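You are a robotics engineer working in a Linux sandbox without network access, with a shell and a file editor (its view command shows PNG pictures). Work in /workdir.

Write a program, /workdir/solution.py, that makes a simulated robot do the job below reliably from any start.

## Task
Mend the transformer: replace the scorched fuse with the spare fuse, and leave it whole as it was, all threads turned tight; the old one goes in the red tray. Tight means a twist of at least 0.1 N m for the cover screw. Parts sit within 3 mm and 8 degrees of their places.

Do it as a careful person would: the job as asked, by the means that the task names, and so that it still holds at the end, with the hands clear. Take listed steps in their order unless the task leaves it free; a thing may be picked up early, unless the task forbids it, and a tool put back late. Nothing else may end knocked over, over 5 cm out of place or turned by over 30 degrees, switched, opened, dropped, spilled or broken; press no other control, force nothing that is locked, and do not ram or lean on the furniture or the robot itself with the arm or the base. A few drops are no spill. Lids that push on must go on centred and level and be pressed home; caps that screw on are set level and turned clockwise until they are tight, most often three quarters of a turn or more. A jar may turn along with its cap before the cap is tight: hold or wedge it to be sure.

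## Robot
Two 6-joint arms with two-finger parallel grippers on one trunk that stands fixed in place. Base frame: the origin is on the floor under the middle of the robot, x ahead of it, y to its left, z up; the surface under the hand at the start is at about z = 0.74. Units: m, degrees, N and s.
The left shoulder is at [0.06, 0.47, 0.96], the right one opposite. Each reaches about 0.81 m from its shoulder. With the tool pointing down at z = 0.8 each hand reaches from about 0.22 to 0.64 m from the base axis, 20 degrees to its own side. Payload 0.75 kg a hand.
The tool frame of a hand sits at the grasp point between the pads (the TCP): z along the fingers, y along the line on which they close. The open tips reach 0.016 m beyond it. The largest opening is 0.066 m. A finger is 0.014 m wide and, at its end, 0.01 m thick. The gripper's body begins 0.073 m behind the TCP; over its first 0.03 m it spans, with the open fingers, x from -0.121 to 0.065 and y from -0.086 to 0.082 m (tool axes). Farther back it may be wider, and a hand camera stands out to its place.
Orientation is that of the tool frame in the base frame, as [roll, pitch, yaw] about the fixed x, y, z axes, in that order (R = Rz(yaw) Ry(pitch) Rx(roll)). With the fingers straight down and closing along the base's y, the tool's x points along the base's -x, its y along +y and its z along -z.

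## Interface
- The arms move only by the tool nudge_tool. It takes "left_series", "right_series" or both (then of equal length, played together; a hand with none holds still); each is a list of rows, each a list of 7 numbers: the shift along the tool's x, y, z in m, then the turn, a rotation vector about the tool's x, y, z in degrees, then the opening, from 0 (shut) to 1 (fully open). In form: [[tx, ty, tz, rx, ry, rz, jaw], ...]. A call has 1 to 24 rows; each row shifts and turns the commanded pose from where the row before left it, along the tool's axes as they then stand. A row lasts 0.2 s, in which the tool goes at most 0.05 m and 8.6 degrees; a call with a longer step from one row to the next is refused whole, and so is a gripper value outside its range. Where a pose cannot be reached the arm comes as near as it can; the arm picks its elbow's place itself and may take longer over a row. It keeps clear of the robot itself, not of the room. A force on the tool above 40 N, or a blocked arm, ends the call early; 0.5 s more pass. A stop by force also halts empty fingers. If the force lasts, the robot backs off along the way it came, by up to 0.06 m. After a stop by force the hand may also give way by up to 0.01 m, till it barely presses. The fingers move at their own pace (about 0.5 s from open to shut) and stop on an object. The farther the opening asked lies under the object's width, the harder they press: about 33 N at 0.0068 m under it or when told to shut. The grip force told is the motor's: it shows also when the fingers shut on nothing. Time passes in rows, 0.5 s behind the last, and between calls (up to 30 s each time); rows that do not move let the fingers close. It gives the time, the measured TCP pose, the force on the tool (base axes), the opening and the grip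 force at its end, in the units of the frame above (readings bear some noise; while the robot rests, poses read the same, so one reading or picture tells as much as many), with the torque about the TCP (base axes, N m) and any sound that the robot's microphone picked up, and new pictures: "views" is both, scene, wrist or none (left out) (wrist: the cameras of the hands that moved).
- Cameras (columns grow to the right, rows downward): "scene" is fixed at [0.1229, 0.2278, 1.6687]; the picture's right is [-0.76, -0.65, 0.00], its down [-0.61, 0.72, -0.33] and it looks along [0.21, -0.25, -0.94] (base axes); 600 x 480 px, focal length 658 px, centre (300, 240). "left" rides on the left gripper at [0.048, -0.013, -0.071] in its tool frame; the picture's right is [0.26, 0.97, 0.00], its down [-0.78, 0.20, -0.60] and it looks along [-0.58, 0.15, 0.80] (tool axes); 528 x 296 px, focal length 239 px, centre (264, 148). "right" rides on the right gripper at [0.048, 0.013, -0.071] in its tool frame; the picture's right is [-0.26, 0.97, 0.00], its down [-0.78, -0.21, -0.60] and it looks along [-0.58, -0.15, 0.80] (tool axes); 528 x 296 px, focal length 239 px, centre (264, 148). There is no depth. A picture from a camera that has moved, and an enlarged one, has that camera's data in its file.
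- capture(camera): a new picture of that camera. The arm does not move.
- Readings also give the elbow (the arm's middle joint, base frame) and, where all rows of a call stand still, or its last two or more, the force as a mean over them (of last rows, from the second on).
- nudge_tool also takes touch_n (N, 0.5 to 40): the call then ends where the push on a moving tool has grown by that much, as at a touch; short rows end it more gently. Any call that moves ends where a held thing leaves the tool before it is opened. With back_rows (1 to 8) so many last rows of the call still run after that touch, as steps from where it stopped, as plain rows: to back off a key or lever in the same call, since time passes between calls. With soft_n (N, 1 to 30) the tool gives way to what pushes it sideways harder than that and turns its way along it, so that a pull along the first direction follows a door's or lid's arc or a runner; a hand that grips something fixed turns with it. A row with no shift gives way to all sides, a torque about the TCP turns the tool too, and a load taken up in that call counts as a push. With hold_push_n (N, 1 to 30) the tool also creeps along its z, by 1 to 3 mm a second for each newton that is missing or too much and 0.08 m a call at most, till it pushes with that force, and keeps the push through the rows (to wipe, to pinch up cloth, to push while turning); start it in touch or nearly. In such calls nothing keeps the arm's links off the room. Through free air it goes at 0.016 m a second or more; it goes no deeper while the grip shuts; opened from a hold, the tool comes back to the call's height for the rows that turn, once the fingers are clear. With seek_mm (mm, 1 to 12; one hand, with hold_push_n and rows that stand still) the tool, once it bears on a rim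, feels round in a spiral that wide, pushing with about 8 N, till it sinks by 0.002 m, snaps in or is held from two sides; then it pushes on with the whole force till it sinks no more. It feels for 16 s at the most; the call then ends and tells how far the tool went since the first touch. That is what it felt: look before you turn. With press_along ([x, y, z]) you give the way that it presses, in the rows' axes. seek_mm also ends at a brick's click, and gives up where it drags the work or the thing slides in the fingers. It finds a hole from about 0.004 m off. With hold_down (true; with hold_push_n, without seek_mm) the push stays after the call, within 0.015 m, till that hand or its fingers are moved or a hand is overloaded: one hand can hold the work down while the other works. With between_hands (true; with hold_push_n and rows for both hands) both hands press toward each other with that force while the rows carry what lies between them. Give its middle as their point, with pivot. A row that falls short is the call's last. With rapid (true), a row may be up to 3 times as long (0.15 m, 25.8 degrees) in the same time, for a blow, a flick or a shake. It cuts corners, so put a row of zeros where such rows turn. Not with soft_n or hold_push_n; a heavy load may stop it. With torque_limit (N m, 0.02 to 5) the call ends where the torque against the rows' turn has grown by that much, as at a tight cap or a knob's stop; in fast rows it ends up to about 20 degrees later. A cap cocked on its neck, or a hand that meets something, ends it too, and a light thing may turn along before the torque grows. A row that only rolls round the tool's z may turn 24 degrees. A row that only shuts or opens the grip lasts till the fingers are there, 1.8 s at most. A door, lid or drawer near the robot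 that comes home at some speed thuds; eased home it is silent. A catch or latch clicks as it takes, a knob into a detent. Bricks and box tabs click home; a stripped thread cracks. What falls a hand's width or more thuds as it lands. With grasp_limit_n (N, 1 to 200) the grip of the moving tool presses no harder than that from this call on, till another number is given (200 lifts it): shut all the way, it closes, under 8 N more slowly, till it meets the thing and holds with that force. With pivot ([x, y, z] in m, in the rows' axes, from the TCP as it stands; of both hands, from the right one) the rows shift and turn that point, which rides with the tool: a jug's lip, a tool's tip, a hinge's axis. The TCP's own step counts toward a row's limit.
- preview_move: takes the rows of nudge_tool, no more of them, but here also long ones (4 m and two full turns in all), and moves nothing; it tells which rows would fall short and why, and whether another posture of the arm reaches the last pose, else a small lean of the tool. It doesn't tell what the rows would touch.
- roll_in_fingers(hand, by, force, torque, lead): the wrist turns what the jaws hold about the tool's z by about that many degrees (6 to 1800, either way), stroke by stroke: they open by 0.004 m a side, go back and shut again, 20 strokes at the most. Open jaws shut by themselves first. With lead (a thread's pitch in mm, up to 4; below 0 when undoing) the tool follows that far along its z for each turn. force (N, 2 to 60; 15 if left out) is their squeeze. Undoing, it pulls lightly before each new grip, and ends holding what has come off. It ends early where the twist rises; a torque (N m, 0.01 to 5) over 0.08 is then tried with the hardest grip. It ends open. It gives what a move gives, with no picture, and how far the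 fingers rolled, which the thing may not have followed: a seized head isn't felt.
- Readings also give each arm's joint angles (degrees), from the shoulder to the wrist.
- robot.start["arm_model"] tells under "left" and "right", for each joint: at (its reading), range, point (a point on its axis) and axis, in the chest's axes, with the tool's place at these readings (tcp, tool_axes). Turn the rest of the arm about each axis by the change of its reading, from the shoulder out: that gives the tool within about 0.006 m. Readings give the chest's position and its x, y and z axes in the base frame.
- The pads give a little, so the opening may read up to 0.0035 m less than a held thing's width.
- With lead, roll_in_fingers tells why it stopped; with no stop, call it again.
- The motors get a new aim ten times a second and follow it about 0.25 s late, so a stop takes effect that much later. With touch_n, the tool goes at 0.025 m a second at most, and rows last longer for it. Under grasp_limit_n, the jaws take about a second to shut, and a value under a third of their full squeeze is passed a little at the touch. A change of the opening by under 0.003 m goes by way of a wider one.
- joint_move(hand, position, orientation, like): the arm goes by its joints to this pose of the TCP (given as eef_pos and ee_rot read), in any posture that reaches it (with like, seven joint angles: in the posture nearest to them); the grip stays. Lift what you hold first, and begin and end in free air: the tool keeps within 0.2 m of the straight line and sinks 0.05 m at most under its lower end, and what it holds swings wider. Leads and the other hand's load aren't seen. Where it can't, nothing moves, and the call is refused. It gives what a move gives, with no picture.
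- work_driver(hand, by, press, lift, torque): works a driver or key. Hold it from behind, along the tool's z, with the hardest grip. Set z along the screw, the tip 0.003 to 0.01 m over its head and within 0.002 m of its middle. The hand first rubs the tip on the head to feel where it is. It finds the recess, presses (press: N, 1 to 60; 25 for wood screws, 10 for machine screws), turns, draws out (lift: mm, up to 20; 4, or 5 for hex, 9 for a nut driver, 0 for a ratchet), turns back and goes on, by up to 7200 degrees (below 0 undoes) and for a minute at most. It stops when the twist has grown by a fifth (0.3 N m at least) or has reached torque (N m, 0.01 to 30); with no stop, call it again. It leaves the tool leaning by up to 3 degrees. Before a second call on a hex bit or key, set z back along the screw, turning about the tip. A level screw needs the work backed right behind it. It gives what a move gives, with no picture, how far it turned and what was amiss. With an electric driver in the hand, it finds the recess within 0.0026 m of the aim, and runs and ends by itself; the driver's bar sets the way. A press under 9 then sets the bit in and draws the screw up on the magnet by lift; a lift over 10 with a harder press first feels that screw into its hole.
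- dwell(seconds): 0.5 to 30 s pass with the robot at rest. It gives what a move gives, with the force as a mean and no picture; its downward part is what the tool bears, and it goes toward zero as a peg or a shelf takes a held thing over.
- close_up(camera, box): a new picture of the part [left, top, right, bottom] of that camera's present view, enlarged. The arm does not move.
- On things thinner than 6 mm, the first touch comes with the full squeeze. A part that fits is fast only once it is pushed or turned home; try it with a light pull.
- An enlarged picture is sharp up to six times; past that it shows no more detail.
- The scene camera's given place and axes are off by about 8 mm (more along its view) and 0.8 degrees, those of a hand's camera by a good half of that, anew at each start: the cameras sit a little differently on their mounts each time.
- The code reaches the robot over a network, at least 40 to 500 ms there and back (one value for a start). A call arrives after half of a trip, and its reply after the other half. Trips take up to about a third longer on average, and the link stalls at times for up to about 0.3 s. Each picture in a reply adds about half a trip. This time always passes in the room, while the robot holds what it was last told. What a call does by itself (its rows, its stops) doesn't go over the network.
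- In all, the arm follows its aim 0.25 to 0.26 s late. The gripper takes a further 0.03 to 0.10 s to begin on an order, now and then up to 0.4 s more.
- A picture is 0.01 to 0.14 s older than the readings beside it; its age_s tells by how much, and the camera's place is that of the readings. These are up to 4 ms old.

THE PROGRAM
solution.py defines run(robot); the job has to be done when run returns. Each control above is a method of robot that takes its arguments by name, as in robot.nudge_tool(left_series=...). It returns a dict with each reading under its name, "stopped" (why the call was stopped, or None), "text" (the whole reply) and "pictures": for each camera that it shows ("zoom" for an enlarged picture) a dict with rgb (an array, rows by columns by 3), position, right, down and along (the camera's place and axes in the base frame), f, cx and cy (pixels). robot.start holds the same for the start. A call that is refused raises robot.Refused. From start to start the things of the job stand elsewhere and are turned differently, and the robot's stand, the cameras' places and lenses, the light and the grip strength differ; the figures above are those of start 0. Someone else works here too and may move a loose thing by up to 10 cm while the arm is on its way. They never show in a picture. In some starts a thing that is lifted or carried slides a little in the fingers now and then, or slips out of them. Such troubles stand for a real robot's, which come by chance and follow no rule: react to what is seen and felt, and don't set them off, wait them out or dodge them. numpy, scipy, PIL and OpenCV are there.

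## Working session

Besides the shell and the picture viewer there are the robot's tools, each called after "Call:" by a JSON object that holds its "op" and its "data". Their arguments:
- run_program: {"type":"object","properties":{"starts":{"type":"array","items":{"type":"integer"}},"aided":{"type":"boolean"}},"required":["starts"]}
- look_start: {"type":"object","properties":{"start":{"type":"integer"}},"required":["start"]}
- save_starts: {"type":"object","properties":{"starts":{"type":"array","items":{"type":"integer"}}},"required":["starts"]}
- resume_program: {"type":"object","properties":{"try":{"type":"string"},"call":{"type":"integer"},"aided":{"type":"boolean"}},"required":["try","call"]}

Start 0 reads:
clock: 0.0
left_eef_pos: [0.2593, 0.1286, 1.0846]
left_ee_rot: [179.3, -0.3, 179.9]
left_force: [-0.5, -0.3, 0.1]
left_ft_torque: [0.05, 0.0, 0.0]
left_gripper_width: 0.0661
left_grasp_force: 0.1
left_joint angles: [59.8, 7.8, 0.0, 75.4, -0.1, 97.5, 59.6]
left_elbow: [0.1108, 0.3855, 1.2499]
right_eef_pos: [0.3419, -0.0818, 0.9883]
right_ee_rot: [-179.3, -0.7, -179.8]
right_force: [0.6, -0.2, -0.2]
right_ft_torque: [-0.06, 0.03, -0.01]
right_gripper_width: 0.0661
right_grasp_force: 0.0
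right_joint angles: [54.0, 25.6, 0.0, 67.5, 0.2, 87.8, 53.7]
right_elbow: [0.1659, -0.3199, 1.2055]
chest position: [0.0001, 0.0001, 0.96]
chest axes: [[1.0, -0.0002, 0.0], [0.0002, 1.0, 0.0], [0.0, 0.0, 1.0]]
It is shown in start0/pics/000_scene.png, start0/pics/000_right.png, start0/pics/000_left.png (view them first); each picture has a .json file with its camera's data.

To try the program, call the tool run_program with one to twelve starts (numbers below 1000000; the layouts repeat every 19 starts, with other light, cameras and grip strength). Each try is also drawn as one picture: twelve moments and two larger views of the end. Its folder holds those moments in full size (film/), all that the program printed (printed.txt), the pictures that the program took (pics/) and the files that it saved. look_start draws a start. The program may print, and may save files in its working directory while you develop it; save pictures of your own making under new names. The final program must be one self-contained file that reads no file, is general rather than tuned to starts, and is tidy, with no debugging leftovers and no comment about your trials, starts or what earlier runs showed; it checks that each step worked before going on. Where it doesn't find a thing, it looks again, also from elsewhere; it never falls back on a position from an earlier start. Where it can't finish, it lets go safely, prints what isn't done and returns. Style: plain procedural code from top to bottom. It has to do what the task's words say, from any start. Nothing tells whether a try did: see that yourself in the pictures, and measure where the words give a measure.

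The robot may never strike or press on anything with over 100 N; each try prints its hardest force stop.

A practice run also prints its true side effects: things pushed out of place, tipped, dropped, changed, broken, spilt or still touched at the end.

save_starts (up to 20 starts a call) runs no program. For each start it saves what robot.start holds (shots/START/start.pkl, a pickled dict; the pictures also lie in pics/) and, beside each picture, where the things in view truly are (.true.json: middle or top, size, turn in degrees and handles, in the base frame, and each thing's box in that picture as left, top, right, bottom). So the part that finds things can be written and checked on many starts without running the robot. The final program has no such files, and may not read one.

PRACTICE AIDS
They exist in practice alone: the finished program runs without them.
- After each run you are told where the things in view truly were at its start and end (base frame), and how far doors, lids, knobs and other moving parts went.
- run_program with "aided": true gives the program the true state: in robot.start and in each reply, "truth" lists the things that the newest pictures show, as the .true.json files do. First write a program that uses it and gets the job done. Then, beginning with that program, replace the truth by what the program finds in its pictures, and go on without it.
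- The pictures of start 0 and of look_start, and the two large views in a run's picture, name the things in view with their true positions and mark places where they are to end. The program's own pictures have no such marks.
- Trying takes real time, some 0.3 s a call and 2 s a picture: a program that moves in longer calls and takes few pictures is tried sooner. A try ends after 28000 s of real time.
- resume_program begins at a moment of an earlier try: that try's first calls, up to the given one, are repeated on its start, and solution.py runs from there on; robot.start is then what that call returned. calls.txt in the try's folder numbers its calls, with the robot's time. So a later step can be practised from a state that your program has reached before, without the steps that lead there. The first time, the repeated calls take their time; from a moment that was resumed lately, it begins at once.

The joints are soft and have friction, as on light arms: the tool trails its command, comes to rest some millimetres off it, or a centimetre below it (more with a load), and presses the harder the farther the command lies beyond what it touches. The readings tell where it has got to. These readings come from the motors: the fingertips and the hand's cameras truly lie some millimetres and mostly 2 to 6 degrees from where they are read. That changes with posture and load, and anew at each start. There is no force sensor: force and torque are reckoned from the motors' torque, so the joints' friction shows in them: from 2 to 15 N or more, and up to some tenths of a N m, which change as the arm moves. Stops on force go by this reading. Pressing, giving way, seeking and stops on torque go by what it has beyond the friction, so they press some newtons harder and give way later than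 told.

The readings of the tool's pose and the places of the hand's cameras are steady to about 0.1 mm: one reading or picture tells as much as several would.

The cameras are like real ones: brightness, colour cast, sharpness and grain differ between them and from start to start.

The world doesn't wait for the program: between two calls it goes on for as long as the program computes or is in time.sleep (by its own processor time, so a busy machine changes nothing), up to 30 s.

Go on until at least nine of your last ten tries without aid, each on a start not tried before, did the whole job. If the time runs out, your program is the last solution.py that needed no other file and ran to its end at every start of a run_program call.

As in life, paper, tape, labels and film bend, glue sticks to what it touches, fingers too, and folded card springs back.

```bash
cd /workdir; ls -laR . | head -50; for f in start0/pics/*.json; do echo $f; cat $f; echo; done; nproc; free -g; python3 -V; pip list 2>/dev/null
```

```text
.:
total 16
drwxr-xr-x  4 agent agent 4096 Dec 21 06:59 .
drwxr-xr-x 22 root  root  4096 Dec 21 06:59 ..
drwxr-xr-x  2 agent agent 4096 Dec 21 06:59 pics
drwxr-xr-x  3 agent agent 4096 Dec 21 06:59 start0

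./pics:
total 8
drwxr-xr-x 2 agent agent 4096 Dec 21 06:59 .
drwxr-xr-x 4 agent agent 4096 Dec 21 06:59 ..

./start0:
total 12
drwxr-xr-x 3 agent agent 4096 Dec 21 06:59 .
drwxr-xr-x 4 agent agent 4096 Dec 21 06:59 ..
drwxr-xr-x 2 agent agent 4096 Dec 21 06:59 pics

./start0/pics:
total 768
drwxr-xr-x 2 agent agent   4096 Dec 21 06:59 .
drwxr-xr-x 3 agent agent   4096 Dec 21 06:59 ..
-rw-r--r-- 1 agent agent    197 Jan  1  1970 000_left.json
-rw-r--r-- 1 agent agent 201816 Jan  1  1970 000_left.png
-rw-r--r-- 1 agent agent    201 Jan  1  1970 000_right.json
-rw-r--r-- 1 agent agent 191731 Jan  1  1970 000_right.png
-rw-r--r-- 1 agent agent    198 Jan  1  1970 000_scene.json
-rw-r--r-- 1 agent agent 366039 Jan  1  1970 000_scene.png
start0/pics/000_left.json
{"position": [0.2127, 0.1163, 1.156], "right": [-0.2531, 0.9673, 0.0138], "down": [0.7797, 0.1956, 0.5948], "along": [0.5728, 0.1613, -0.8037], "f": 239.3, "cx": 264.0, "cy": 148.0, "age_s": 0.034}
start0/pics/000_right.json
{"position": [0.2934, -0.0681, 1.0596], "right": [0.2521, 0.9676, -0.0146], "down": [0.7839, -0.1954, 0.5894], "along": [0.5674, -0.1601, -0.8077], "f": 239.3, "cx": 264.0, "cy": 148.0, "age_s": 0.046}
start0/pics/000_scene.json
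{"position": [0.1229, 0.2278, 1.6687], "right": [-0.7594, -0.6506, 0.0], "down": [-0.6142, 0.7169, -0.3298], "along": [0.2146, -0.2505, -0.944], "f": 658.3, "cx": 300.0, "cy": 240.0, "age_s": 0.049}
2
               total        used        free      shared  buff/cache   available
Mem:               3           0           3           0           0           3
Swap:              0           0           0
Python 3.13.15
```

View /workdir/start0/pics/000_scene.png

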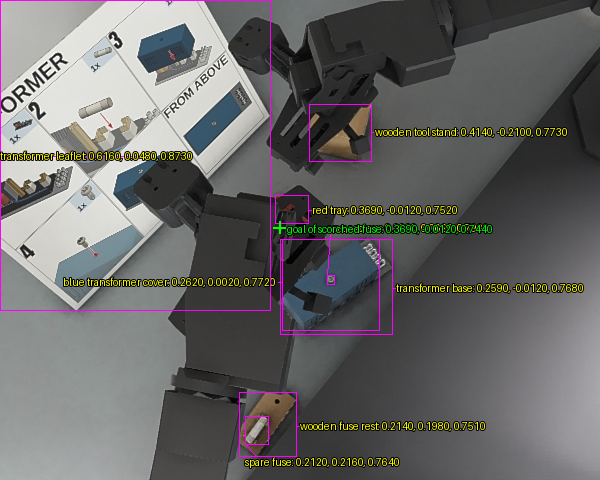

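View /workdir/start0/pics/000_right.png

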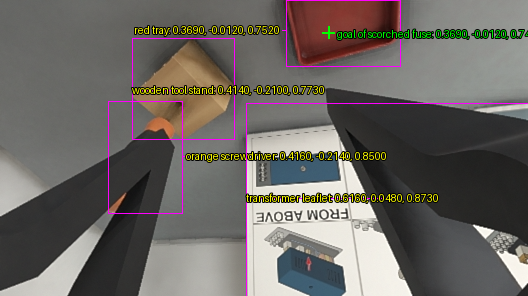

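View /workdir/start0/pics/000_left.png

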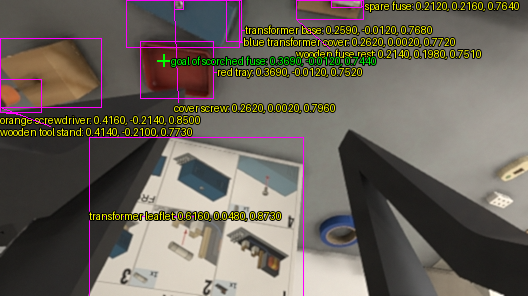

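Call:
{"op": "save_starts", "data": {"starts": [0,1,2,3,4,5,6,7,8,9,10,11,12,13,14,15,16,17,18]}}

```text
shots/0: start.pkl, pics/000_scene.true.json, pics/000_right.true.json, pics/000_left.true.json
shots/1: start.pkl, pics/000_scene.true.json, pics/000_right.true.json, pics/000_left.true.json
shots/2: start.pkl, pics/000_scene.true.json, pics/000_right.true.json, pics/000_left.true.json
shots/3: start.pkl, pics/000_scene.true.json, pics/000_right.true.json, pics/000_left.true.json
shots/4: start.pkl, pics/000_scene.true.json, pics/000_right.true.json, pics/000_left.true.json
shots/5: start.pkl, pics/000_scene.true.json, pics/000_right.true.json, pics/000_left.true.json
shots/6: start.pkl, pics/000_scene.true.json, pics/000_right.true.json, pics/000_left.true.json
shots/7: start.pkl, pics/000_scene.true.json, pics/000_right.true.json, pics/000_left.true.json
shots/8: start.pkl, pics/000_scene.true.json, pics/000_right.true.json, pics/000_left.true.json
shots/9: start.pkl, pics/000_scene.true.json, pics/000_right.true.json, pics/000_left.true.json
shots/10: start.pkl, pics/000_scene.true.json, pics/000_right.true.json, pics/000_left.true.json
shots/11: start.pkl, pics/000_scene.true.json, pics/000_right.true.json, pics/000_left.true.json
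shots/12: start.pkl, pics/000_scene.true.json, pics/000_right.true.json, pics/000_left.true.json
shots/13: start.pkl, pics/000_scene.true.json, pics/000_right.true.json, pics/000_left.true.json
shots/14: start.pkl, pics/000_scene.true.json, pics/000_right.true.json, pics/000_left.true.json
shots/15: start.pkl, pics/000_scene.true.json, pics/000_right.true.json, pics/000_left.true.json
shots/16: start.pkl, pics/000_scene.true.json, pics/000_right.true.json, pics/000_left.true.json
shots/17: start.pkl, pics/000_scene.true.json, pics/000_right.true.json, pics/000_left.true.json
shots/18: start.pkl, pics/000_scene.true.json, pics/000_right.true.json, pics/000_left.true.json
```

```bash
cd /workdir; ls shots/0 shots/0/pics; cat shots/0/pics/*.true.json; python3 -c "
import pickle
s=pickle.load(open('shots/0/start.pkl','rb'))
for k,v in s.items():
    if k=='pictures':
        for c,p in v.items(): print(c,{a:(b.shape if hasattr(b,'shape') else b) for a,b in p.items()})
    else: print(k,v)
"; python3 -c "
import cv2,scipy,numpy,PIL; print(cv2.__version__,scipy.__version__,numpy.__version__,PIL.__version__)
import matplotlib"
```

```text
shots/0:
pics
start.pkl

shots/0/pics:
000_left.json
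000_left.png
000_left.true.json
000_right.json
000_right.png
000_right.true.json
000_scene.json
000_scene.png
000_scene.true.json
{"time_s": 0.0, "things": [{"name": "transformer base", "centre": [0.259, -0.012, 0.768], "size": [0.164, 0.058, 0.057], "yaw": -103.0, "tilt": 0, "foot_top_z": [0.74, 0.797], "box": [226, 0, 241, 41]}, {"name": "blue transformer cover", "centre": [0.262, 0.002, 0.772], "size": [0.131, 0.054, 0.055], "yaw": -103.0, "tilt": 0, "foot_top_z": [0.745, 0.8], "box": [126, 0, 239, 47]}, {"name": "spare fuse", "centre": [0.212, 0.216, 0.764], "size": [0.038, 0.01, 0.01], "yaw": -86.0, "tilt": 9, "foot_top_z": [0.758, 0.77], "box": [331, 0, 361, 7]}, {"name": "cover screw", "centre": [0.262, 0.002, 0.796], "size": [0.011, 0.011, 0.016], "yaw": -103.0, "tilt": 0, "foot_top_z": [0.788, 0.804], "box": [174, 0, 183, 9]}, {"name": "red tray", "top": [0.369, -0.012, 0.744], "size": [0.098, 0.068], "yaw": 95.0}, {"name": "orange screwdriver", "centre": [0.416, -0.214, 0.85], "size": [0.204, 0.034, 0.031], "yaw": -70.0, "tilt": 87, "foot_top_z": [0.748, 0.953], "handles": [[0.415, -0.212, 0.907]], "box": [0, 79, 41, 112]}, {"name": "red tray", "centre": [0.369, -0.012, 0.752], "size": [0.11, 0.08, 0.024], "yaw": 95.0, "tilt": 0, "foot_top_z": [0.74, 0.764], "box": [140, 41, 213, 98]}, {"name": "wooden tool stand", "centre": [0.414, -0.21, 0.773], "size": [0.08, 0.08, 0.066], "yaw": -65.0, "tilt": 0, "foot_top_z": [0.74, 0.806], "box": [0, 38, 101, 107]}, {"name": "transformer leaflet", "centre": [0.616, 0.048, 0.873], "size": [0.42, 0.193, 0.265], "yaw": -91.0, "tilt": 0, "foot_top_z": [0.74, 1.005], "box": [89, 137, 303, 296]}, {"name": "wooden fuse rest", "centre": [0.214, 0.198, 0.751], "size": [0.09, 0.04, 0.023], "yaw": -86.0, "tilt": 0, "foot_top_z": [0.74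, 0.763], "box": [296, 0, 363, 19]}]}{"time_s": 0.0, "things": [{"name": "transformer base", "centre": [0.259, -0.012, 0.768], "size": [0.164, 0.058, 0.057], "yaw": -103.0, "tilt": 0, "foot_top_z": [0.74, 0.797]}, {"name": "blue transformer cover", "centre": [0.262, 0.002, 0.772], "size": [0.131, 0.054, 0.055], "yaw": -103.0, "tilt": 0, "foot_top_z": [0.745, 0.8]}, {"name": "spare fuse", "centre": [0.212, 0.216, 0.764], "size": [0.038, 0.01, 0.01], "yaw": -86.0, "tilt": 9, "foot_top_z": [0.758, 0.77]}, {"name": "cover screw", "centre": [0.262, 0.002, 0.796], "size": [0.011, 0.011, 0.016], "yaw": -103.0, "tilt": 0, "foot_top_z": [0.788, 0.804]}, {"name": "red tray", "top": [0.369, -0.012, 0.744], "size": [0.098, 0.068], "yaw": 95.0}, {"name": "orange screwdriver", "centre": [0.416, -0.214, 0.85], "size": [0.204, 0.034, 0.031], "yaw": -70.0, "tilt": 87, "foot_top_z": [0.748, 0.953], "handles": [[0.415, -0.212, 0.907]], "box": [108, 101, 182, 213]}, {"name": "red tray", "centre": [0.369, -0.012, 0.752], "size": [0.11, 0.08, 0.024], "yaw": 95.0, "tilt": 0, "foot_top_z": [0.74, 0.764], "box": [286, 0, 400, 66]}, {"name": "wooden tool stand", "centre": [0.414, -0.21, 0.773], "size": [0.08, 0.08, 0.066], "yaw": -65.0, "tilt": 0, "foot_top_z": [0.74, 0.806], "box": [132, 38, 234, 139]}, {"name": "transformer leaflet", "centre": [0.616, 0.048, 0.873], "size": [0.42, 0.193, 0.265], "yaw": -91.0, "tilt": 0, "foot_top_z": [0.74, 1.005], "box": [246, 103, 528, 296]}, {"name": "wooden fuse rest", "centre": [0.214, 0.198, 0.751], "size": [0.09, 0.04, 0.023], "yaw": -86.0, "tilt": 0, "foot_top_z": [0.74, 0.763]}]}{"time_s": 0.0, "things": [{"name": "transformer base", "centre": [0.259, -0.012, 0.768], "size": [0.164, 0.058, 0.057], "yaw": -103.0, "tilt": 0, "foot_top_z": [0.74, 0.797],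 "box": [280, 239, 392, 334]}, {"name": "blue transformer cover", "centre": [0.262, 0.002, 0.772], "size": [0.131, 0.054, 0.055], "yaw": -103.0, "tilt": 0, "foot_top_z": [0.745, 0.8], "box": [282, 239, 379, 330]}, {"name": "spare fuse", "centre": [0.212, 0.216, 0.764], "size": [0.038, 0.01, 0.01], "yaw": -86.0, "tilt": 9, "foot_top_z": [0.758, 0.77], "box": [245, 416, 268, 444]}, {"name": "cover screw", "centre": [0.262, 0.002, 0.796], "size": [0.011, 0.011, 0.016], "yaw": -103.0, "tilt": 0, "foot_top_z": [0.788, 0.804], "box": [327, 275, 334, 284]}, {"name": "red tray", "top": [0.369, -0.012, 0.744], "size": [0.098, 0.068], "yaw": 95.0}, {"name": "orange screwdriver", "centre": [0.416, -0.214, 0.85], "size": [0.204, 0.034, 0.031], "yaw": -70.0, "tilt": 87, "foot_top_z": [0.748, 0.953], "handles": [[0.415, -0.212, 0.907]]}, {"name": "red tray", "centre": [0.369, -0.012, 0.752], "size": [0.11, 0.08, 0.024], "yaw": 95.0, "tilt": 0, "foot_top_z": [0.74, 0.764], "box": [275, 195, 308, 223]}, {"name": "wooden tool stand", "centre": [0.414, -0.21, 0.773], "size": [0.08, 0.08, 0.066], "yaw": -65.0, "tilt": 0, "foot_top_z": [0.74, 0.806], "box": [309, 104, 371, 161]}, {"name": "transformer leaflet", "centre": [0.616, 0.048, 0.873], "size": [0.42, 0.193, 0.265], "yaw": -91.0, "tilt": 0, "foot_top_z": [0.74, 1.005], "box": [0, 0, 270, 310]}, {"name": "wooden fuse rest", "centre": [0.214, 0.198, 0.751], "size": [0.09, 0.04, 0.023], "yaw": -86.0, "tilt": 0, "foot_top_z": [0.74, 0.763], "box": [239, 392, 296, 456]}]}stopped None
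text clock: 0.0
left_eef_pos: [0.2593, 0.1286, 1.0846]
left_ee_rot: [179.3, -0.3, 179.9]
left_force: [-0.5, -0.3, 0.1]
left_ft_torque: [0.05, 0.0, 0.0]
left_gripper_width: 0.0661
left_grasp_force: 0.1
left_joint angles: [59.8, 7.8, 0.0, 75.4, -0.1, 97.5, 59.6]
left_elbow: [0.1108, 0.3855, 1.2499]
right_eef_pos: [0.3419, -0.0818, 0.9883]
right_ee_rot: [-179.3, -0.7, -179.8]
right_force: [0.6, -0.2, -0.2]
right_ft_torque: [-0.06, 0.03, -0.01]
right_gripper_width: 0.0661
right_grasp_force: 0.0
right_joint angles: [54.0, 25.6, 0.0, 67.5, 0.2, 87.8, 53.7]
right_elbow: [0.1659, -0.3199, 1.2055]
chest position: [0.0001, 0.0001, 0.96]
chest axes: [[1.0, -0.0002, 0.0], [0.0002, 1.0, 0.0], [0.0, 0.0, 1.0]]
clock 0.0
left_eef_pos [0.2593, 0.1286, 1.0846]
left_ee_rot [179.3, -0.3, 179.9]
left_force [-0.5, -0.3, 0.1]
left_ft_torque [0.05, 0.0, 0.0]
left_gripper_width 0.0661
left_grasp_force 0.1
left_joint angles [59.8, 7.8, 0.0, 75.4, -0.1, 97.5, 59.6]
left_elbow [0.1108, 0.3855, 1.2499]
right_eef_pos [0.3419, -0.0818, 0.9883]
right_ee_rot [-179.3, -0.7, -179.8]
right_force [0.6, -0.2, -0.2]
right_ft_torque [-0.06, 0.03, -0.01]
right_gripper_width 0.0661
right_grasp_force 0.0
right_joint angles [54.0, 25.6, 0.0, 67.5, 0.2, 87.8, 53.7]
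right_elbow [0.1659, -0.3199, 1.2055]
chest position [0.0001, 0.0001, 0.96]
chest axes [[1.0, -0.0002, 0.0], [0.0002, 1.0, 0.0], [0.0, 0.0, 1.0]]
scene {'position': (3,), 'right': (3,), 'down': (3,), 'along': (3,), 'f': 658.3, 'cx': 300.0, 'cy': 240.0, 'age_s': 0.049, 'rgb': (480, 600, 3)}
right {'position': (3,), 'right': (3,), 'down': (3,), 'along': (3,), 'f': 239.3, 'cx': 264.0, 'cy': 148.0, 'age_s': 0.046, 'rgb': (296, 528, 3)}
left {'position': (3,), 'right': (3,), 'down': (3,), 'along': (3,), 'f': 239.3, 'cx': 264.0, 'cy': 148.0, 'age_s': 0.034, 'rgb': (296, 528, 3)}
arm_model {'left': {'at': [59.76, 7.84, 0.0, 75.44, -0.06, 97.52, 59.58], 'range': [[-175.0, 175.0], [-104.0, 70.0], [0.0, 0.0], [2.0, 178.0], [-175.0, 175.0], [-105.0, 126.0], [-175.0, 175.0]], 'point': [[0.06, 0.47, -0.048], [0.06, 0.47, 0.0], [0.06, 0.47, 0.0], [0.1103, 0.3837, 0.2891], [0.2103, 0.2121, 0.3125], [0.2603, 0.1263, 0.3242], [0.2597, 0.1276, 0.2195]], 'axis': [[0.0, 0.0, -1.0], [0.864, 0.5036, 0.0], [0.0, 0.0, 0.0], [0.864, 0.5036, 0.0], [-0.5001, 0.858, -0.1171], [0.8639, 0.5037, 0.001], [0.0062, -0.0125, 0.9999]], 'slides': [False, False, False, False, False, False, False], 'tcp': [0.2592, 0.1288, 0.1245], 'tool_axes': [[-1.0, 0.0022, 0.0054], [0.0023, 0.9999, 0.0125], [-0.0054, 0.0125, -0.9999]]}, 'right': {'at': [53.96, 25.65, 0.0, 67.52, 0.18, 87.82, 53.66], 'range': [[-175.0, 175.0], [-104.0, 70.0], [0.0, 0.0], [2.0, 178.0], [-175.0, 175.0], [-105.0, 126.0], [-175.0, 175.0]], 'point': [[0.06, -0.47, -0.0481], [0.06, -0.47, 0.0], [0.06, -0.47, 0.0], [0.168, -0.3216, 0.2447], [0.2855, -0.1601, 0.2336], [0.3442, -0.0794, 0.2281], [0.3429, -0.0807, 0.1234]], 'axis': [[0.0, 0.0, 1.0], [-0.8086, 0.5884, 0.0], [0.0, 0.0, 0.0], [-0.8086, 0.5884, 0.0], [0.5875, 0.8074, -0.0553], [-0.8085,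 0.5885, 0.0031], [-0.0127, -0.0122, -0.9998]], 'slides': [False, False, False, False, False, False, False], 'tcp': [0.3417, -0.0818, 0.0284], 'tool_axes': [[-0.9999, -0.0043, 0.012], [-0.0044, 0.9999, -0.0121], [-0.0119, -0.0122, -0.9999]]}}
4.12.0 1.16.1 2.3.5 12.3.0Traceback (most recent call last):
  File "<string>", line 3, in <module>
    import matplotlib
ModuleNotFoundError: No module named 'matplotlib'
```

```bash
cd /workdir; mkdir -p tmp; cat > tmp/montage.py <<'E'
import pickle,numpy as np,cv2,json,glob
ims=[]
for i in range(19):
    s=pickle.load(open(f'shots/{i}/start.pkl','rb'))
    im=s['pictures']['scene']['rgb'].copy()
    cv2.putText(im,str(i),(5,30),0,1,(255,0,0),2)
    ims.append(im)
    T={}
    for f in glob.glob(f'shots/{i}/pics/*.true.json'):
        for t in json.load(open(f))['things']:
            if 'centre' in t: T[t['name']]=t
    print(i,'L',s['left_eef_pos'],s['left_ee_rot'],'R',s['right_eef_pos'],s['right_ee_rot'],'cam',s['pictures']['scene']['position'],s['chest position'], s['arm_model']['left']['point'][1])
    for n,t in sorted(T.items()): print('    ',n,t['centre'],t['size'],t['yaw'],t['tilt'],t['foot_top_z'],t.get('handles',''))
ims.append(ims[0]*0)
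for k in range(0,20,6):
    g=ims[k:k+6]
    while len(g)<6: g.append(ims[0]*0)
    cv2.imwrite(f'tmp/m{k//6}.png',np.vstack([np.hstack(g[:3]),np.hstack(g[3:])])[...,::-1])
E
python3 tmp/montage.py
```

```text
0 L [0.2593, 0.1286, 1.0846] [179.3, -0.3, 179.9] R [0.3419, -0.0818, 0.9883] [-179.3, -0.7, -179.8] cam [0.1229 0.2278 1.6687] [0.0001, 0.0001, 0.96] [0.06, 0.47, 0.0]
     blue transformer cover [0.262, 0.002, 0.772] [0.131, 0.054, 0.055] -103.0 0 [0.745, 0.8] 
     cover screw [0.262, 0.002, 0.796] [0.011, 0.011, 0.016] -103.0 0 [0.788, 0.804] 
     orange screwdriver [0.416, -0.214, 0.85] [0.204, 0.034, 0.031] -70.0 87 [0.748, 0.953] [[0.415, -0.212, 0.907]]
     red tray [0.369, -0.012, 0.752] [0.11, 0.08, 0.024] 95.0 0 [0.74, 0.764] 
     spare fuse [0.212, 0.216, 0.764] [0.038, 0.01, 0.01] -86.0 9 [0.758, 0.77] 
     transformer base [0.259, -0.012, 0.768] [0.164, 0.058, 0.057] -103.0 0 [0.74, 0.797] 
     transformer leaflet [0.616, 0.048, 0.873] [0.42, 0.193, 0.265] -91.0 0 [0.74, 1.005] 
     wooden fuse rest [0.214, 0.198, 0.751] [0.09, 0.04, 0.023] -86.0 0 [0.74, 0.763] 
     wooden tool stand [0.414, -0.21, 0.773] [0.08, 0.08, 0.066] -65.0 0 [0.74, 0.806] 
1 L [0.3321, 0.121, 1.0517] [179.3, -0.5, 179.8] R [0.3349, -0.1108, 1.0511] [-179.2, -0.6, -179.8] cam [ 0.2981 -0.5944  1.4885] [-0.0, -0.0001, 0.9601] [0.06, 0.47, 0.0]
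     blue transformer cover [0.299, -0.031, 0.772] [0.131, 0.054, 0.055] -12.0 0 [0.745, 0.8] 
     cover screw [0.299, -0.031, 0.796] [0.011, 0.011, 0.016] -12.0 0 [0.788, 0.804] 
     orange screwdriver [0.471, -0.287, 0.85] [0.204, 0.034, 0.031] -90.0 87 [0.748, 0.953] [[0.471, -0.284, 0.907]]
     red tray [0.44, 0.13, 0.752] [0.11, 0.08, 0.024] -90.0 0 [0.74, 0.764] 
     spare fuse [0.318, 0.114, 0.764] [0.038, 0.01, 0.01] -97.0 9 [0.758, 0.77] 
     transformer base [0.313, -0.034, 0.768] [0.164, 0.058, 0.057] -12.0 0 [0.74, 0.797] 
     transformer leaflet [0.701, -0.036, 0.873] [0.42, 0.193, 0.265] -82.0 0 [0.74, 1.005] 
     wooden fuse rest [0.317, 0.096, 0.751] [0.09, 0.04, 0.023] -97.0 0 [0.74, 0.763] 
     wooden tool stand [0.471, -0.282, 0.773] [0.08, 0.08, 0.066] -84.0 0 [0.74, 0.806] 
2 L [0.3514, 0.0031, 0.9594] [179.1, -0.6, 179.7] R [0.3559, -0.3168, 1.0792] [-179.5, -0.7, -179.9] cam [ 8.3400e-02 -8.0000e-04  1.6779e+00] [-0.0001, -0.0001, 0.96] [0.06, 0.47, 0.0]
     blue transformer cover [0.299, -0.169, 0.772] [0.131, 0.054, 0.055] -86.0 0 [0.745, 0.8] 
     cover screw [0.299, -0.169, 0.796] [0.011, 0.011, 0.016] -86.0 0 [0.788, 0.804] 
     orange screwdriver [0.432, -0.26, 0.85] [0.204, 0.034, 0.031] -77.0 87 [0.748, 0.953] [[0.431, -0.257, 0.907]]
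     red tray [0.357, -0.023, 0.752] [0.11, 0.08, 0.024] -18.0 0 [0.74, 0.764] 
     spare fuse [0.225, 0.092, 0.764] [0.038, 0.01, 0.01] -90.0 9 [0.758, 0.77] 
     transformer base [0.3, -0.183, 0.768] [0.164, 0.058, 0.057] -86.0 0 [0.74, 0.797] 
     transformer leaflet [0.662, -0.046, 0.873] [0.42, 0.193, 0.265] -88.0 0 [0.74, 1.005] 
     wooden fuse rest [0.225, 0.074, 0.751] [0.09, 0.04, 0.023] -90.0 0 [0.74, 0.763] 
     wooden tool stand [0.431, -0.255, 0.773] [0.08, 0.08, 0.066] -71.0 0 [0.74, 0.806] 
3 L [0.3311, 0.1211, 0.9926] [179.3, -0.5, 179.7] R [0.3558, -0.2177, 0.9967] [-179.3, -0.6, -179.8] cam [-0.1641 -0.4466  1.341 ] [-0.0, -0.0, 0.9601] [0.06, 0.47, 0.0]
     blue transformer cover [0.357, -0.12, 0.772] [0.131, 0.054, 0.055] -126.0 0 [0.745, 0.8] 
     cover screw [0.357, -0.12, 0.796] [0.011, 0.011, 0.016] -126.0 0 [0.788, 0.804] 
     orange screwdriver [0.461, -0.312, 0.85] [0.204, 0.034, 0.031] -128.0 87 [0.748, 0.953] [[0.463, -0.309, 0.907]]
     red tray [0.392, 0.099, 0.752] [0.11, 0.08, 0.024] -173.0 0 [0.74, 0.764] 
     spare fuse [0.291, 0.144, 0.764] [0.038, 0.01, 0.01] -82.0 9 [0.758, 0.77] 
     transformer base [0.349, -0.131, 0.768] [0.164, 0.058, 0.057] -126.0 0 [0.74, 0.797] 
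     transformer leaflet [0.66, -0.127, 0.873] [0.42, 0.193, 0.265] -97.0 0 [0.74, 1.005] 
     wooden fuse rest [0.294, 0.127, 0.751] [0.09, 0.04, 0.023] -82.0 0 [0.74, 0.763] 
     wooden tool stand [0.465, -0.307, 0.773] [0.08, 0.08, 0.066] -122.0 0 [0.74, 0.806] 
4 L [0.317, 0.1557, 1.0282] [179.3, -0.6, 179.9] R [0.3241, -0.1397, 1.053] [-179.5, -0.5, -179.8] cam [-0.2512 -0.4042  1.1122] [-0.0001, -0.0, 0.96] [0.06, 0.47, 0.0]
     blue transformer cover [0.34, -0.063, 0.772] [0.131, 0.054, 0.055] -119.0 0 [0.745, 0.8] 
     cover screw [0.34, -0.063, 0.796] [0.011, 0.011, 0.016] -119.0 0 [0.788, 0.804] 
     orange screwdriver [0.452, -0.318, 0.85] [0.204, 0.034, 0.031] -123.0 87 [0.748, 0.953] [[0.454, -0.315, 0.907]]
     red tray [0.44, 0.13, 0.752] [0.11, 0.08, 0.024] -90.0 0 [0.74, 0.764] 
     spare fuse [0.277, 0.166, 0.764] [0.038, 0.01, 0.01] -92.0 9 [0.758, 0.77] 
     transformer base [0.333, -0.075, 0.768] [0.164, 0.058, 0.057] -119.0 0 [0.74, 0.797] 
     wooden fuse rest [0.277, 0.148, 0.751] [0.09, 0.04, 0.023] -92.0 0 [0.74, 0.763] 
     wooden tool stand [0.455, -0.314, 0.773] [0.08, 0.08, 0.066] -117.0 0 [0.74, 0.806] 
5 L [0.2791, 0.0738, 1.071] [179.1, -0.5, 179.8] R [0.3507, -0.2271, 1.0655] [-179.4, -0.5, -179.9] cam [0.3347 0.0556 1.6535] [0.0, -0.0001, 0.9601] [0.06, 0.47, 0.0]
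     blue transformer cover [0.526, -0.128, 0.772] [0.131, 0.054, 0.055] -79.0 0 [0.745, 0.8] 
     cover screw [0.526, -0.128, 0.796] [0.011, 0.011, 0.016] -79.0 0 [0.788, 0.804] 
     orange screwdriver [0.43, -0.324, 0.85] [0.204, 0.034, 0.031] -134.0 87 [0.748, 0.953] [[0.432, -0.322, 0.907]]
     red tray [0.54, 0.08, 0.752] [0.11, 0.08, 0.024] -90.0 0 [0.74, 0.764] 
     spare fuse [0.369, 0.029, 0.764] [0.038, 0.01, 0.01] -69.0 9 [0.758, 0.77] 
     transformer base [0.529, -0.142, 0.768] [0.164, 0.058, 0.057] -79.0 0 [0.74, 0.797] 
     wooden fuse rest [0.376, 0.012, 0.751] [0.09, 0.04, 0.023] -69.0 0 [0.74, 0.763] 
     wooden tool stand [0.433, -0.32, 0.773] [0.08, 0.08, 0.066] -128.0 0 [0.74, 0.806] 
6 L [0.2858, -0.0273, 0.96] [179.0, -0.5, 179.6] R [0.3057, -0.473, 0.9902] [179.9, -0.7, 179.9] cam [ 0.2814 -0.4746  1.6339] [-0.0001, 0.0002, 0.9599] [0.06, 0.47, 0.0]
     blue transformer cover [0.353, -0.268, 0.772] [0.131, 0.054, 0.055] -75.0 0 [0.745, 0.8] 
     cover screw [0.353, -0.268, 0.796] [0.011, 0.011, 0.016] -75.0 0 [0.788, 0.804] 
     orange screwdriver [0.506, -0.328, 0.85] [0.204, 0.034, 0.031] -71.0 87 [0.748, 0.953] [[0.505, -0.325, 0.907]]
     red tray [0.451, -0.096, 0.752] [0.11, 0.08, 0.024] -19.0 0 [0.74, 0.764] 
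     spare fuse [0.402, 0.047, 0.764] [0.038, 0.01, 0.01] -105.0 9 [0.758, 0.77] 
     transformer base [0.356, -0.281, 0.768] [0.164, 0.058, 0.057] -75.0 0 [0.74, 0.797] 
     wooden fuse rest [0.398, 0.03, 0.751] [0.09, 0.04, 0.023] -105.0 0 [0.74, 0.763] 
     wooden tool stand [0.504, -0.323, 0.773] [0.08, 0.08, 0.066] -65.0 0 [0.74, 0.806] 
7 L [0.3464, 0.0613, 1.0082] [179.2, -0.6, 179.8] R [0.3635, -0.2056, 1.0355] [-179.5, -0.6, -179.7] cam [ 0.0573 -0.6169  1.1615] [-0.0002, 0.0, 0.9601] [0.06, 0.47, 0.0]
     blue transformer cover [0.526, -0.149, 0.772] [0.131, 0.054, 0.055] -154.0 0 [0.745, 0.8] 
     cover screw [0.526, -0.149, 0.796] [0.011, 0.011, 0.016] -154.0 0 [0.788, 0.804] 
     orange screwdriver [0.41, -0.33, 0.85] [0.204, 0.034, 0.031] -101.0 87 [0.748, 0.953] [[0.41, -0.327, 0.907]]
     red tray [0.54, 0.03, 0.752] [0.11, 0.08, 0.024] -90.0 0 [0.74, 0.764] 
     spare fuse [0.437, 0.012, 0.764] [0.038, 0.01, 0.01] -83.0 9 [0.758, 0.77] 
     transformer base [0.514, -0.155, 0.768] [0.164, 0.058, 0.057] -154.0 0 [0.74, 0.797] 
     wooden fuse rest [0.44, -0.005, 0.751] [0.09, 0.04, 0.023] -83.0 0 [0.74, 0.763] 
     wooden tool stand [0.411, -0.325, 0.773] [0.08, 0.08, 0.066] -95.0 0 [0.74, 0.806] 
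8 L [0.406, 0.1753, 0.962] [179.6, -0.7, 179.7] R [0.3728, -0.1864, 0.9875] [-179.4, -0.7, -179.8] cam [-0.2626  0.5158  1.0932] [-0.0002, -0.0001, 0.96] [0.06, 0.47, 0.0]
     blue transformer cover [0.296, -0.04, 0.772] [0.131, 0.054, 0.055] -95.0 0 [0.745, 0.8] 
     cover screw [0.296, -0.04, 0.796] [0.011, 0.011, 0.016] -95.0 0 [0.788, 0.804] 
     orange screwdriver [0.376, -0.316, 0.85] [0.204, 0.034, 0.031] -84.0 87 [0.748, 0.953] [[0.375, -0.313, 0.907]]
     red tray [0.412, -0.072, 0.752] [0.11, 0.08, 0.024] 70.0 0 [0.74, 0.764] 
     spare fuse [0.425, 0.104, 0.764] [0.038, 0.01, 0.01] -76.0 9 [0.758, 0.77] 
     transformer leaflet [0.74, -0.047, 0.873] [0.42, 0.193, 0.265] -85.0 0 [0.74, 1.005] 
     wooden fuse rest [0.43, 0.087, 0.751] [0.09, 0.04, 0.023] -76.0 0 [0.74, 0.763] 
     wooden tool stand [0.375, -0.311, 0.773] [0.08, 0.08, 0.066] -78.0 0 [0.74, 0.806] 
9 L [0.3494, 0.0426, 0.9608] [179.2, -0.6, 179.7] R [0.3467, -0.3234, 1.0438] [-179.7, -0.7, -179.8] cam [ 0.2078 -0.2494  1.6937] [0.0001, 0.0, 0.9601] [0.06, 0.47, 0.0]
     blue transformer cover [0.312, -0.173, 0.772] [0.131, 0.054, 0.055] -79.0 0 [0.745, 0.8] 
     cover screw [0.312, -0.173, 0.796] [0.011, 0.011, 0.016] -79.0 0 [0.788, 0.804] 
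     red tray [0.404, 0.005, 0.752] [0.11, 0.08, 0.024] -35.0 0 [0.74, 0.764] 
     spare fuse [0.265, 0.098, 0.764] [0.038, 0.01, 0.01] -105.0 9 [0.758, 0.77] 
     transformer base [0.314, -0.186, 0.768] [0.164, 0.058, 0.057] -79.0 0 [0.74, 0.797] 
     transformer leaflet [0.659, -0.129, 0.873] [0.42, 0.193, 0.265] -82.0 0 [0.74, 1.005] 
     wooden fuse rest [0.261, 0.08, 0.751] [0.09, 0.04, 0.023] -105.0 0 [0.74, 0.763] 
     wooden tool stand [0.289, -0.378, 0.773] [0.08, 0.08, 0.066] -62.0 0 [0.74, 0.806] 
10 L [0.2864, -0.019, 0.9607] [179.2, -0.5, 179.7] R [0.3723, -0.3962, 1.0689] [-179.9, -0.8, -179.9] cam [ 0.0584 -0.2679  1.6987] [-0.0, -0.0, 0.9601] [0.06, 0.47, 0.0]
     blue transformer cover [0.288, -0.197, 0.772] [0.131, 0.054, 0.055] -112.0 0 [0.745, 0.8] 
     cover screw [0.288, -0.197, 0.796] [0.011, 0.011, 0.016] -112.0 0 [0.788, 0.804] 
     orange screwdriver [0.295, -0.407, 0.85] [0.204, 0.034, 0.031] -113.0 87 [0.748, 0.953] [[0.297, -0.404, 0.907]]
     red tray [0.347, -0.044, 0.752] [0.11, 0.08, 0.024] -88.0 0 [0.74, 0.764] 
     spare fuse [0.244, -0.001, 0.764] [0.038, 0.01, 0.01] -100.0 9 [0.758, 0.77] 
     transformer base [0.283, -0.21, 0.768] [0.164, 0.058, 0.057] -112.0 0 [0.74, 0.797] 
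     transformer leaflet [0.599, -0.067, 0.873] [0.42, 0.193, 0.265] -98.0 0 [0.74, 1.005] 
     wooden fuse rest [0.242, -0.019, 0.751] [0.09, 0.04, 0.023] -100.0 0 [0.74, 0.763] 
     wooden tool stand [0.297, -0.402, 0.773] [0.08, 0.08, 0.066] -107.0 0 [0.74, 0.806] 
11 L [0.2822, 0.0591, 1.0665] [179.1, -0.5, 179.7] R [0.3662, -0.2004, 1.0327] [-179.6, -0.6, -179.8] cam [-0.1946  0.4868  1.0845] [0.0001, 0.0001, 0.9599] [0.06, 0.47, 0.0]
     blue transformer cover [0.457, -0.089, 0.772] [0.131, 0.054, 0.055] -116.0 0 [0.745, 0.8] 
     cover screw [0.457, -0.089, 0.796] [0.011, 0.011, 0.016] -116.0 0 [0.788, 0.804] 
     orange screwdriver [0.464, -0.275, 0.85] [0.204, 0.034, 0.031] -129.0 87 [0.748, 0.953] [[0.466, -0.273, 0.907]]
     red tray [0.321, -0.056, 0.752] [0.11, 0.08, 0.024] 91.0 0 [0.74, 0.764] 
     spare fuse [0.34, 0.084, 0.764] [0.038, 0.01, 0.01] -98.0 9 [0.758, 0.77] 
     transformer base [0.451, -0.101, 0.768] [0.164, 0.058, 0.057] -116.0 0 [0.74, 0.797] 
     transformer leaflet [0.695, -0.025, 0.873] [0.42, 0.193, 0.265] -73.0 0 [0.74, 1.005] 
     wooden fuse rest [0.339, 0.066, 0.751] [0.09, 0.04, 0.023] -98.0 0 [0.74, 0.763] 
     wooden tool stand [0.467, -0.271, 0.773] [0.08, 0.08, 0.066] -123.0 0 [0.74, 0.806] 
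12 L [0.2842, -0.0411, 0.96] [179.1, -0.4, 179.7] R [0.3126, -0.337, 1.0112] [-179.6, -0.6, -179.9] cam [-0.2127  0.4943  1.1529] [-0.0001, 0.0001, 0.96] [0.06, 0.47, 0.0]
     blue transformer cover [0.24, -0.211, 0.772] [0.131, 0.054, 0.055] -82.0 0 [0.745, 0.8] 
     cover screw [0.24, -0.211, 0.796] [0.011, 0.011, 0.016] -82.0 0 [0.788, 0.804] 
     orange screwdriver [0.404, -0.3, 0.85] [0.204, 0.034, 0.031] -73.0 87 [0.748, 0.953] [[0.403, -0.297, 0.907]]
     red tray [0.351, -0.036, 0.752] [0.11, 0.08, 0.024] -117.0 0 [0.74, 0.764] 
     spare fuse [0.319, 0.141, 0.764] [0.038, 0.01, 0.01] -111.0 9 [0.758, 0.77] 
     transformer leaflet [0.609, -0.085, 0.873] [0.42, 0.193, 0.265] -93.0 0 [0.74, 1.005] 
     wooden fuse rest [0.313, 0.124, 0.751] [0.09, 0.04, 0.023] -111.0 0 [0.74, 0.763] 
     wooden tool stand [0.402, -0.295, 0.773] [0.08, 0.08, 0.066] -67.0 0 [0.74, 0.806] 
13 L [0.286, -0.0254, 0.9603] [179.1, -0.5, 179.7] R [0.2604, -0.3984, 1.0824] [-179.7, -0.5, -179.9] cam [ 0.1505 -0.7202  1.48  ] [0.0001, 0.0001, 0.9599] [0.06, 0.47, 0.0]
     blue transformer cover [0.279, -0.302, 0.772] [0.131, 0.054, 0.055] -72.0 0 [0.745, 0.8] 
     cover screw [0.279, -0.302, 0.796] [0.011, 0.011, 0.016] -72.0 0 [0.788, 0.804] 
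     orange screwdriver [0.445, -0.488, 0.85] [0.204, 0.034, 0.031] -122.0 87 [0.748, 0.953] [[0.447, -0.485, 0.907]]
     red tray [0.44, -0.02, 0.752] [0.11, 0.08, 0.024] -90.0 0 [0.74, 0.764] 
     spare fuse [0.224, -0.074, 0.764] [0.038, 0.01, 0.01] -97.0 9 [0.758, 0.77] 
     transformer base [0.284, -0.315, 0.768] [0.164, 0.058, 0.057] -72.0 0 [0.74, 0.797] 
     transformer leaflet [0.649, -0.125, 0.873] [0.42, 0.193, 0.265] -77.0 0 [0.74, 1.005] 
     wooden fuse rest [0.223, -0.092, 0.751] [0.09, 0.04, 0.023] -97.0 0 [0.74, 0.763] 
     wooden tool stand [0.448, -0.483, 0.773] [0.08, 0.08, 0.066] -116.0 0 [0.74, 0.806] 
14 L [0.3282, 0.1298, 0.9963] [179.3, -0.5, 179.8] R [0.3307, -0.1229, 1.0558] [-179.3, -0.6, -179.8] cam [-0.1751 -0.5488  1.1758] [-0.0001, -0.0001, 0.9601] [0.06, 0.47, 0.0]
     blue transformer cover [0.414, -0.08, 0.772] [0.131, 0.054, 0.055] -114.0 0 [0.745, 0.8] 
     cover screw [0.414, -0.08, 0.796] [0.011, 0.011, 0.016] -114.0 0 [0.788, 0.804] 
     orange screwdriver [0.43, -0.301, 0.85] [0.204, 0.034, 0.031] -122.0 87 [0.748, 0.953] [[0.432, -0.298, 0.907]]
     red tray [0.274, 0.178, 0.752] [0.11, 0.08, 0.024] -1.0 0 [0.74, 0.764] 
     spare fuse [0.403, 0.129, 0.764] [0.038, 0.01, 0.01] -84.0 9 [0.758, 0.77] 
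     transformer base [0.408, -0.093, 0.768] [0.164, 0.058, 0.057] -114.0 0 [0.74, 0.797] 
     transformer leaflet [0.674, -0.037, 0.873] [0.42, 0.193, 0.265] -109.0 0 [0.74, 1.005] 
     wooden fuse rest [0.406, 0.111, 0.751] [0.09, 0.04, 0.023] -84.0 0 [0.74, 0.763] 
     wooden tool stand [0.433, -0.296, 0.773] [0.08, 0.08, 0.066] -116.0 0 [0.74, 0.806] 
15 L [0.4065, 0.0897, 0.961] [179.2, -0.7, 179.7] R [0.3934, -0.3252, 1.0108] [-179.6, -0.7, -179.9] cam [ 0.0549 -0.2168  1.6494] [-0.0, -0.0001, 0.9601] [0.06, 0.47, 0.0]
     blue transformer cover [0.351, -0.15, 0.772] [0.131, 0.054, 0.055] -155.0 0 [0.745, 0.8] 
     cover screw [0.351, -0.15, 0.796] [0.011, 0.011, 0.016] -155.0 0 [0.788, 0.804] 
     orange screwdriver [0.39, -0.296, 0.85] [0.204, 0.034, 0.031] -127.0 87 [0.748, 0.953] [[0.391, -0.293, 0.907]]
     red tray [0.37, -0.002, 0.752] [0.11, 0.08, 0.024] 7.0 0 [0.74, 0.764] 
     roll of paper tape [0.72, 0.33, 0.752] [0.112, 0.112, 0.025] -90.0 0 [0.74, 0.765] 
     spare fuse [0.23, 0.092, 0.764] [0.038, 0.01, 0.01] -98.0 9 [0.758, 0.77] 
     transformer base [0.338, -0.156, 0.768] [0.164, 0.058, 0.057] -155.0 0 [0.74, 0.797] 
     transformer leaflet [0.585, -0.172, 0.873] [0.42, 0.193, 0.265] -83.0 0 [0.74, 1.005] 
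     wooden fuse rest [0.228, 0.074, 0.751] [0.09, 0.04, 0.023] -98.0 0 [0.74, 0.763] 
     wooden tool stand [0.393, -0.292, 0.773] [0.08, 0.08, 0.066] -121.0 0 [0.74, 0.806] 
16 L [0.3274, 0.1321, 1.0104] [179.4, -0.5, 179.6] R [0.3771, -0.1787, 1.0108] [-179.4, -0.6, -179.8] cam [-0.0439 -0.4069  1.54  ] [0.0001, -0.0001, 0.9599] [0.06, 0.47, 0.0]
     blue transformer cover [0.226, -0.036, 0.772] [0.131, 0.054, 0.055] -83.0 0 [0.745, 0.8] 
     cover screw [0.226, -0.036, 0.796] [0.011, 0.011, 0.016] -83.0 0 [0.788, 0.804] 
     orange screwdriver [0.299, -0.253, 0.85] [0.204, 0.034, 0.031] -77.0 87 [0.748, 0.953] [[0.298, -0.25, 0.907]]
     red tray [0.371, 0.047, 0.752] [0.11, 0.08, 0.024] -148.0 0 [0.74, 0.764] 
     spare fuse [0.382, 0.23, 0.764] [0.038, 0.01, 0.01] -110.0 9 [0.758, 0.77] 
     transformer base [0.228, -0.049, 0.768] [0.164, 0.058, 0.057] -83.0 0 [0.74, 0.797] 
     transformer leaflet [0.602, 0.091, 0.873] [0.42, 0.193, 0.265] -96.0 0 [0.74, 1.005] 
     wooden fuse rest [0.376, 0.213, 0.751] [0.09, 0.04, 0.023] -110.0 0 [0.74, 0.763] 
     wooden tool stand [0.298, -0.248, 0.773] [0.08, 0.08, 0.066] -71.0 0 [0.74, 0.806] 
17 L [0.4017, 0.1094, 0.961] [179.3, -0.6, 179.8] R [0.3669, -0.1988, 1.0149] [-179.4, -0.6, -179.8] cam [-0.1168  0.3732  1.5001] [0.0001, -0.0, 0.96] [0.06, 0.47, 0.0]
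     blue transformer cover [0.276, -0.062, 0.772] [0.131, 0.054, 0.055] -117.0 0 [0.745, 0.8] 
     cover screw [0.276, -0.062, 0.796] [0.011, 0.011, 0.016] -117.0 0 [0.788, 0.804] 
     orange screwdriver [0.281, -0.327, 0.85] [0.204, 0.034, 0.031] -64.0 87 [0.748, 0.953] [[0.279, -0.325, 0.907]]
     red tray [0.338, 0.14, 0.752] [0.11, 0.08, 0.024] -108.0 0 [0.74, 0.764] 
     roll of paper tape [0.72, 0.33, 0.752] [0.112, 0.112, 0.025] -90.0 0 [0.74, 0.765] 
     spare fuse [0.239, 0.098, 0.764] [0.038, 0.01, 0.01] -83.0 9 [0.758, 0.77] 
     transformer base [0.27, -0.075, 0.768] [0.164, 0.058, 0.057] -117.0 0 [0.74, 0.797] 
     transformer leaflet [0.619, -0.046, 0.873] [0.42, 0.193, 0.265] -75.0 0 [0.74, 1.005] 
     wooden fuse rest [0.242, 0.081, 0.751] [0.09, 0.04, 0.023] -83.0 0 [0.74, 0.763] 
     wooden tool stand [0.278, -0.323, 0.773] [0.08, 0.08, 0.066] -58.0 0 [0.74, 0.806] 
18 L [0.3518, 0.0036, 0.9605] [179.1, -0.5, 179.7] R [0.3736, -0.2661, 1.09] [-179.5, -0.7, -179.9] cam [0.211  0.618  1.0807] [-0.0, 0.0, 0.9601] [0.06, 0.47, 0.0]
     blue transformer cover [0.348, -0.161, 0.772] [0.131, 0.054, 0.055] -81.0 0 [0.745, 0.8] 
     cover screw [0.348, -0.161, 0.796] [0.011, 0.011, 0.016] -81.0 0 [0.788, 0.804] 
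     orange screwdriver [0.339, -0.375, 0.85] [0.204, 0.034, 0.031] -74.0 87 [0.748, 0.953] [[0.338, -0.372, 0.907]]
     red tray [0.345, 0.021, 0.752] [0.11, 0.08, 0.024] 81.0 0 [0.74, 0.764] 
     spare fuse [0.202, 0.078, 0.764] [0.038, 0.01, 0.01] -53.0 9 [0.758, 0.77] 
     transformer base [0.35, -0.175, 0.768] [0.164, 0.058, 0.057] -81.0 0 [0.74, 0.797] 
     transformer leaflet [0.597, -0.15, 0.873] [0.42, 0.193, 0.265] -98.0 0 [0.74, 1.005] 
     wooden fuse rest [0.214, 0.064, 0.751] [0.09, 0.04, 0.023] -53.0 0 [0.74, 0.763] 
     wooden tool stand [0.337, -0.37, 0.773] [0.08, 0.08, 0.066] -68.0 0 [0.74, 0.806] 
```

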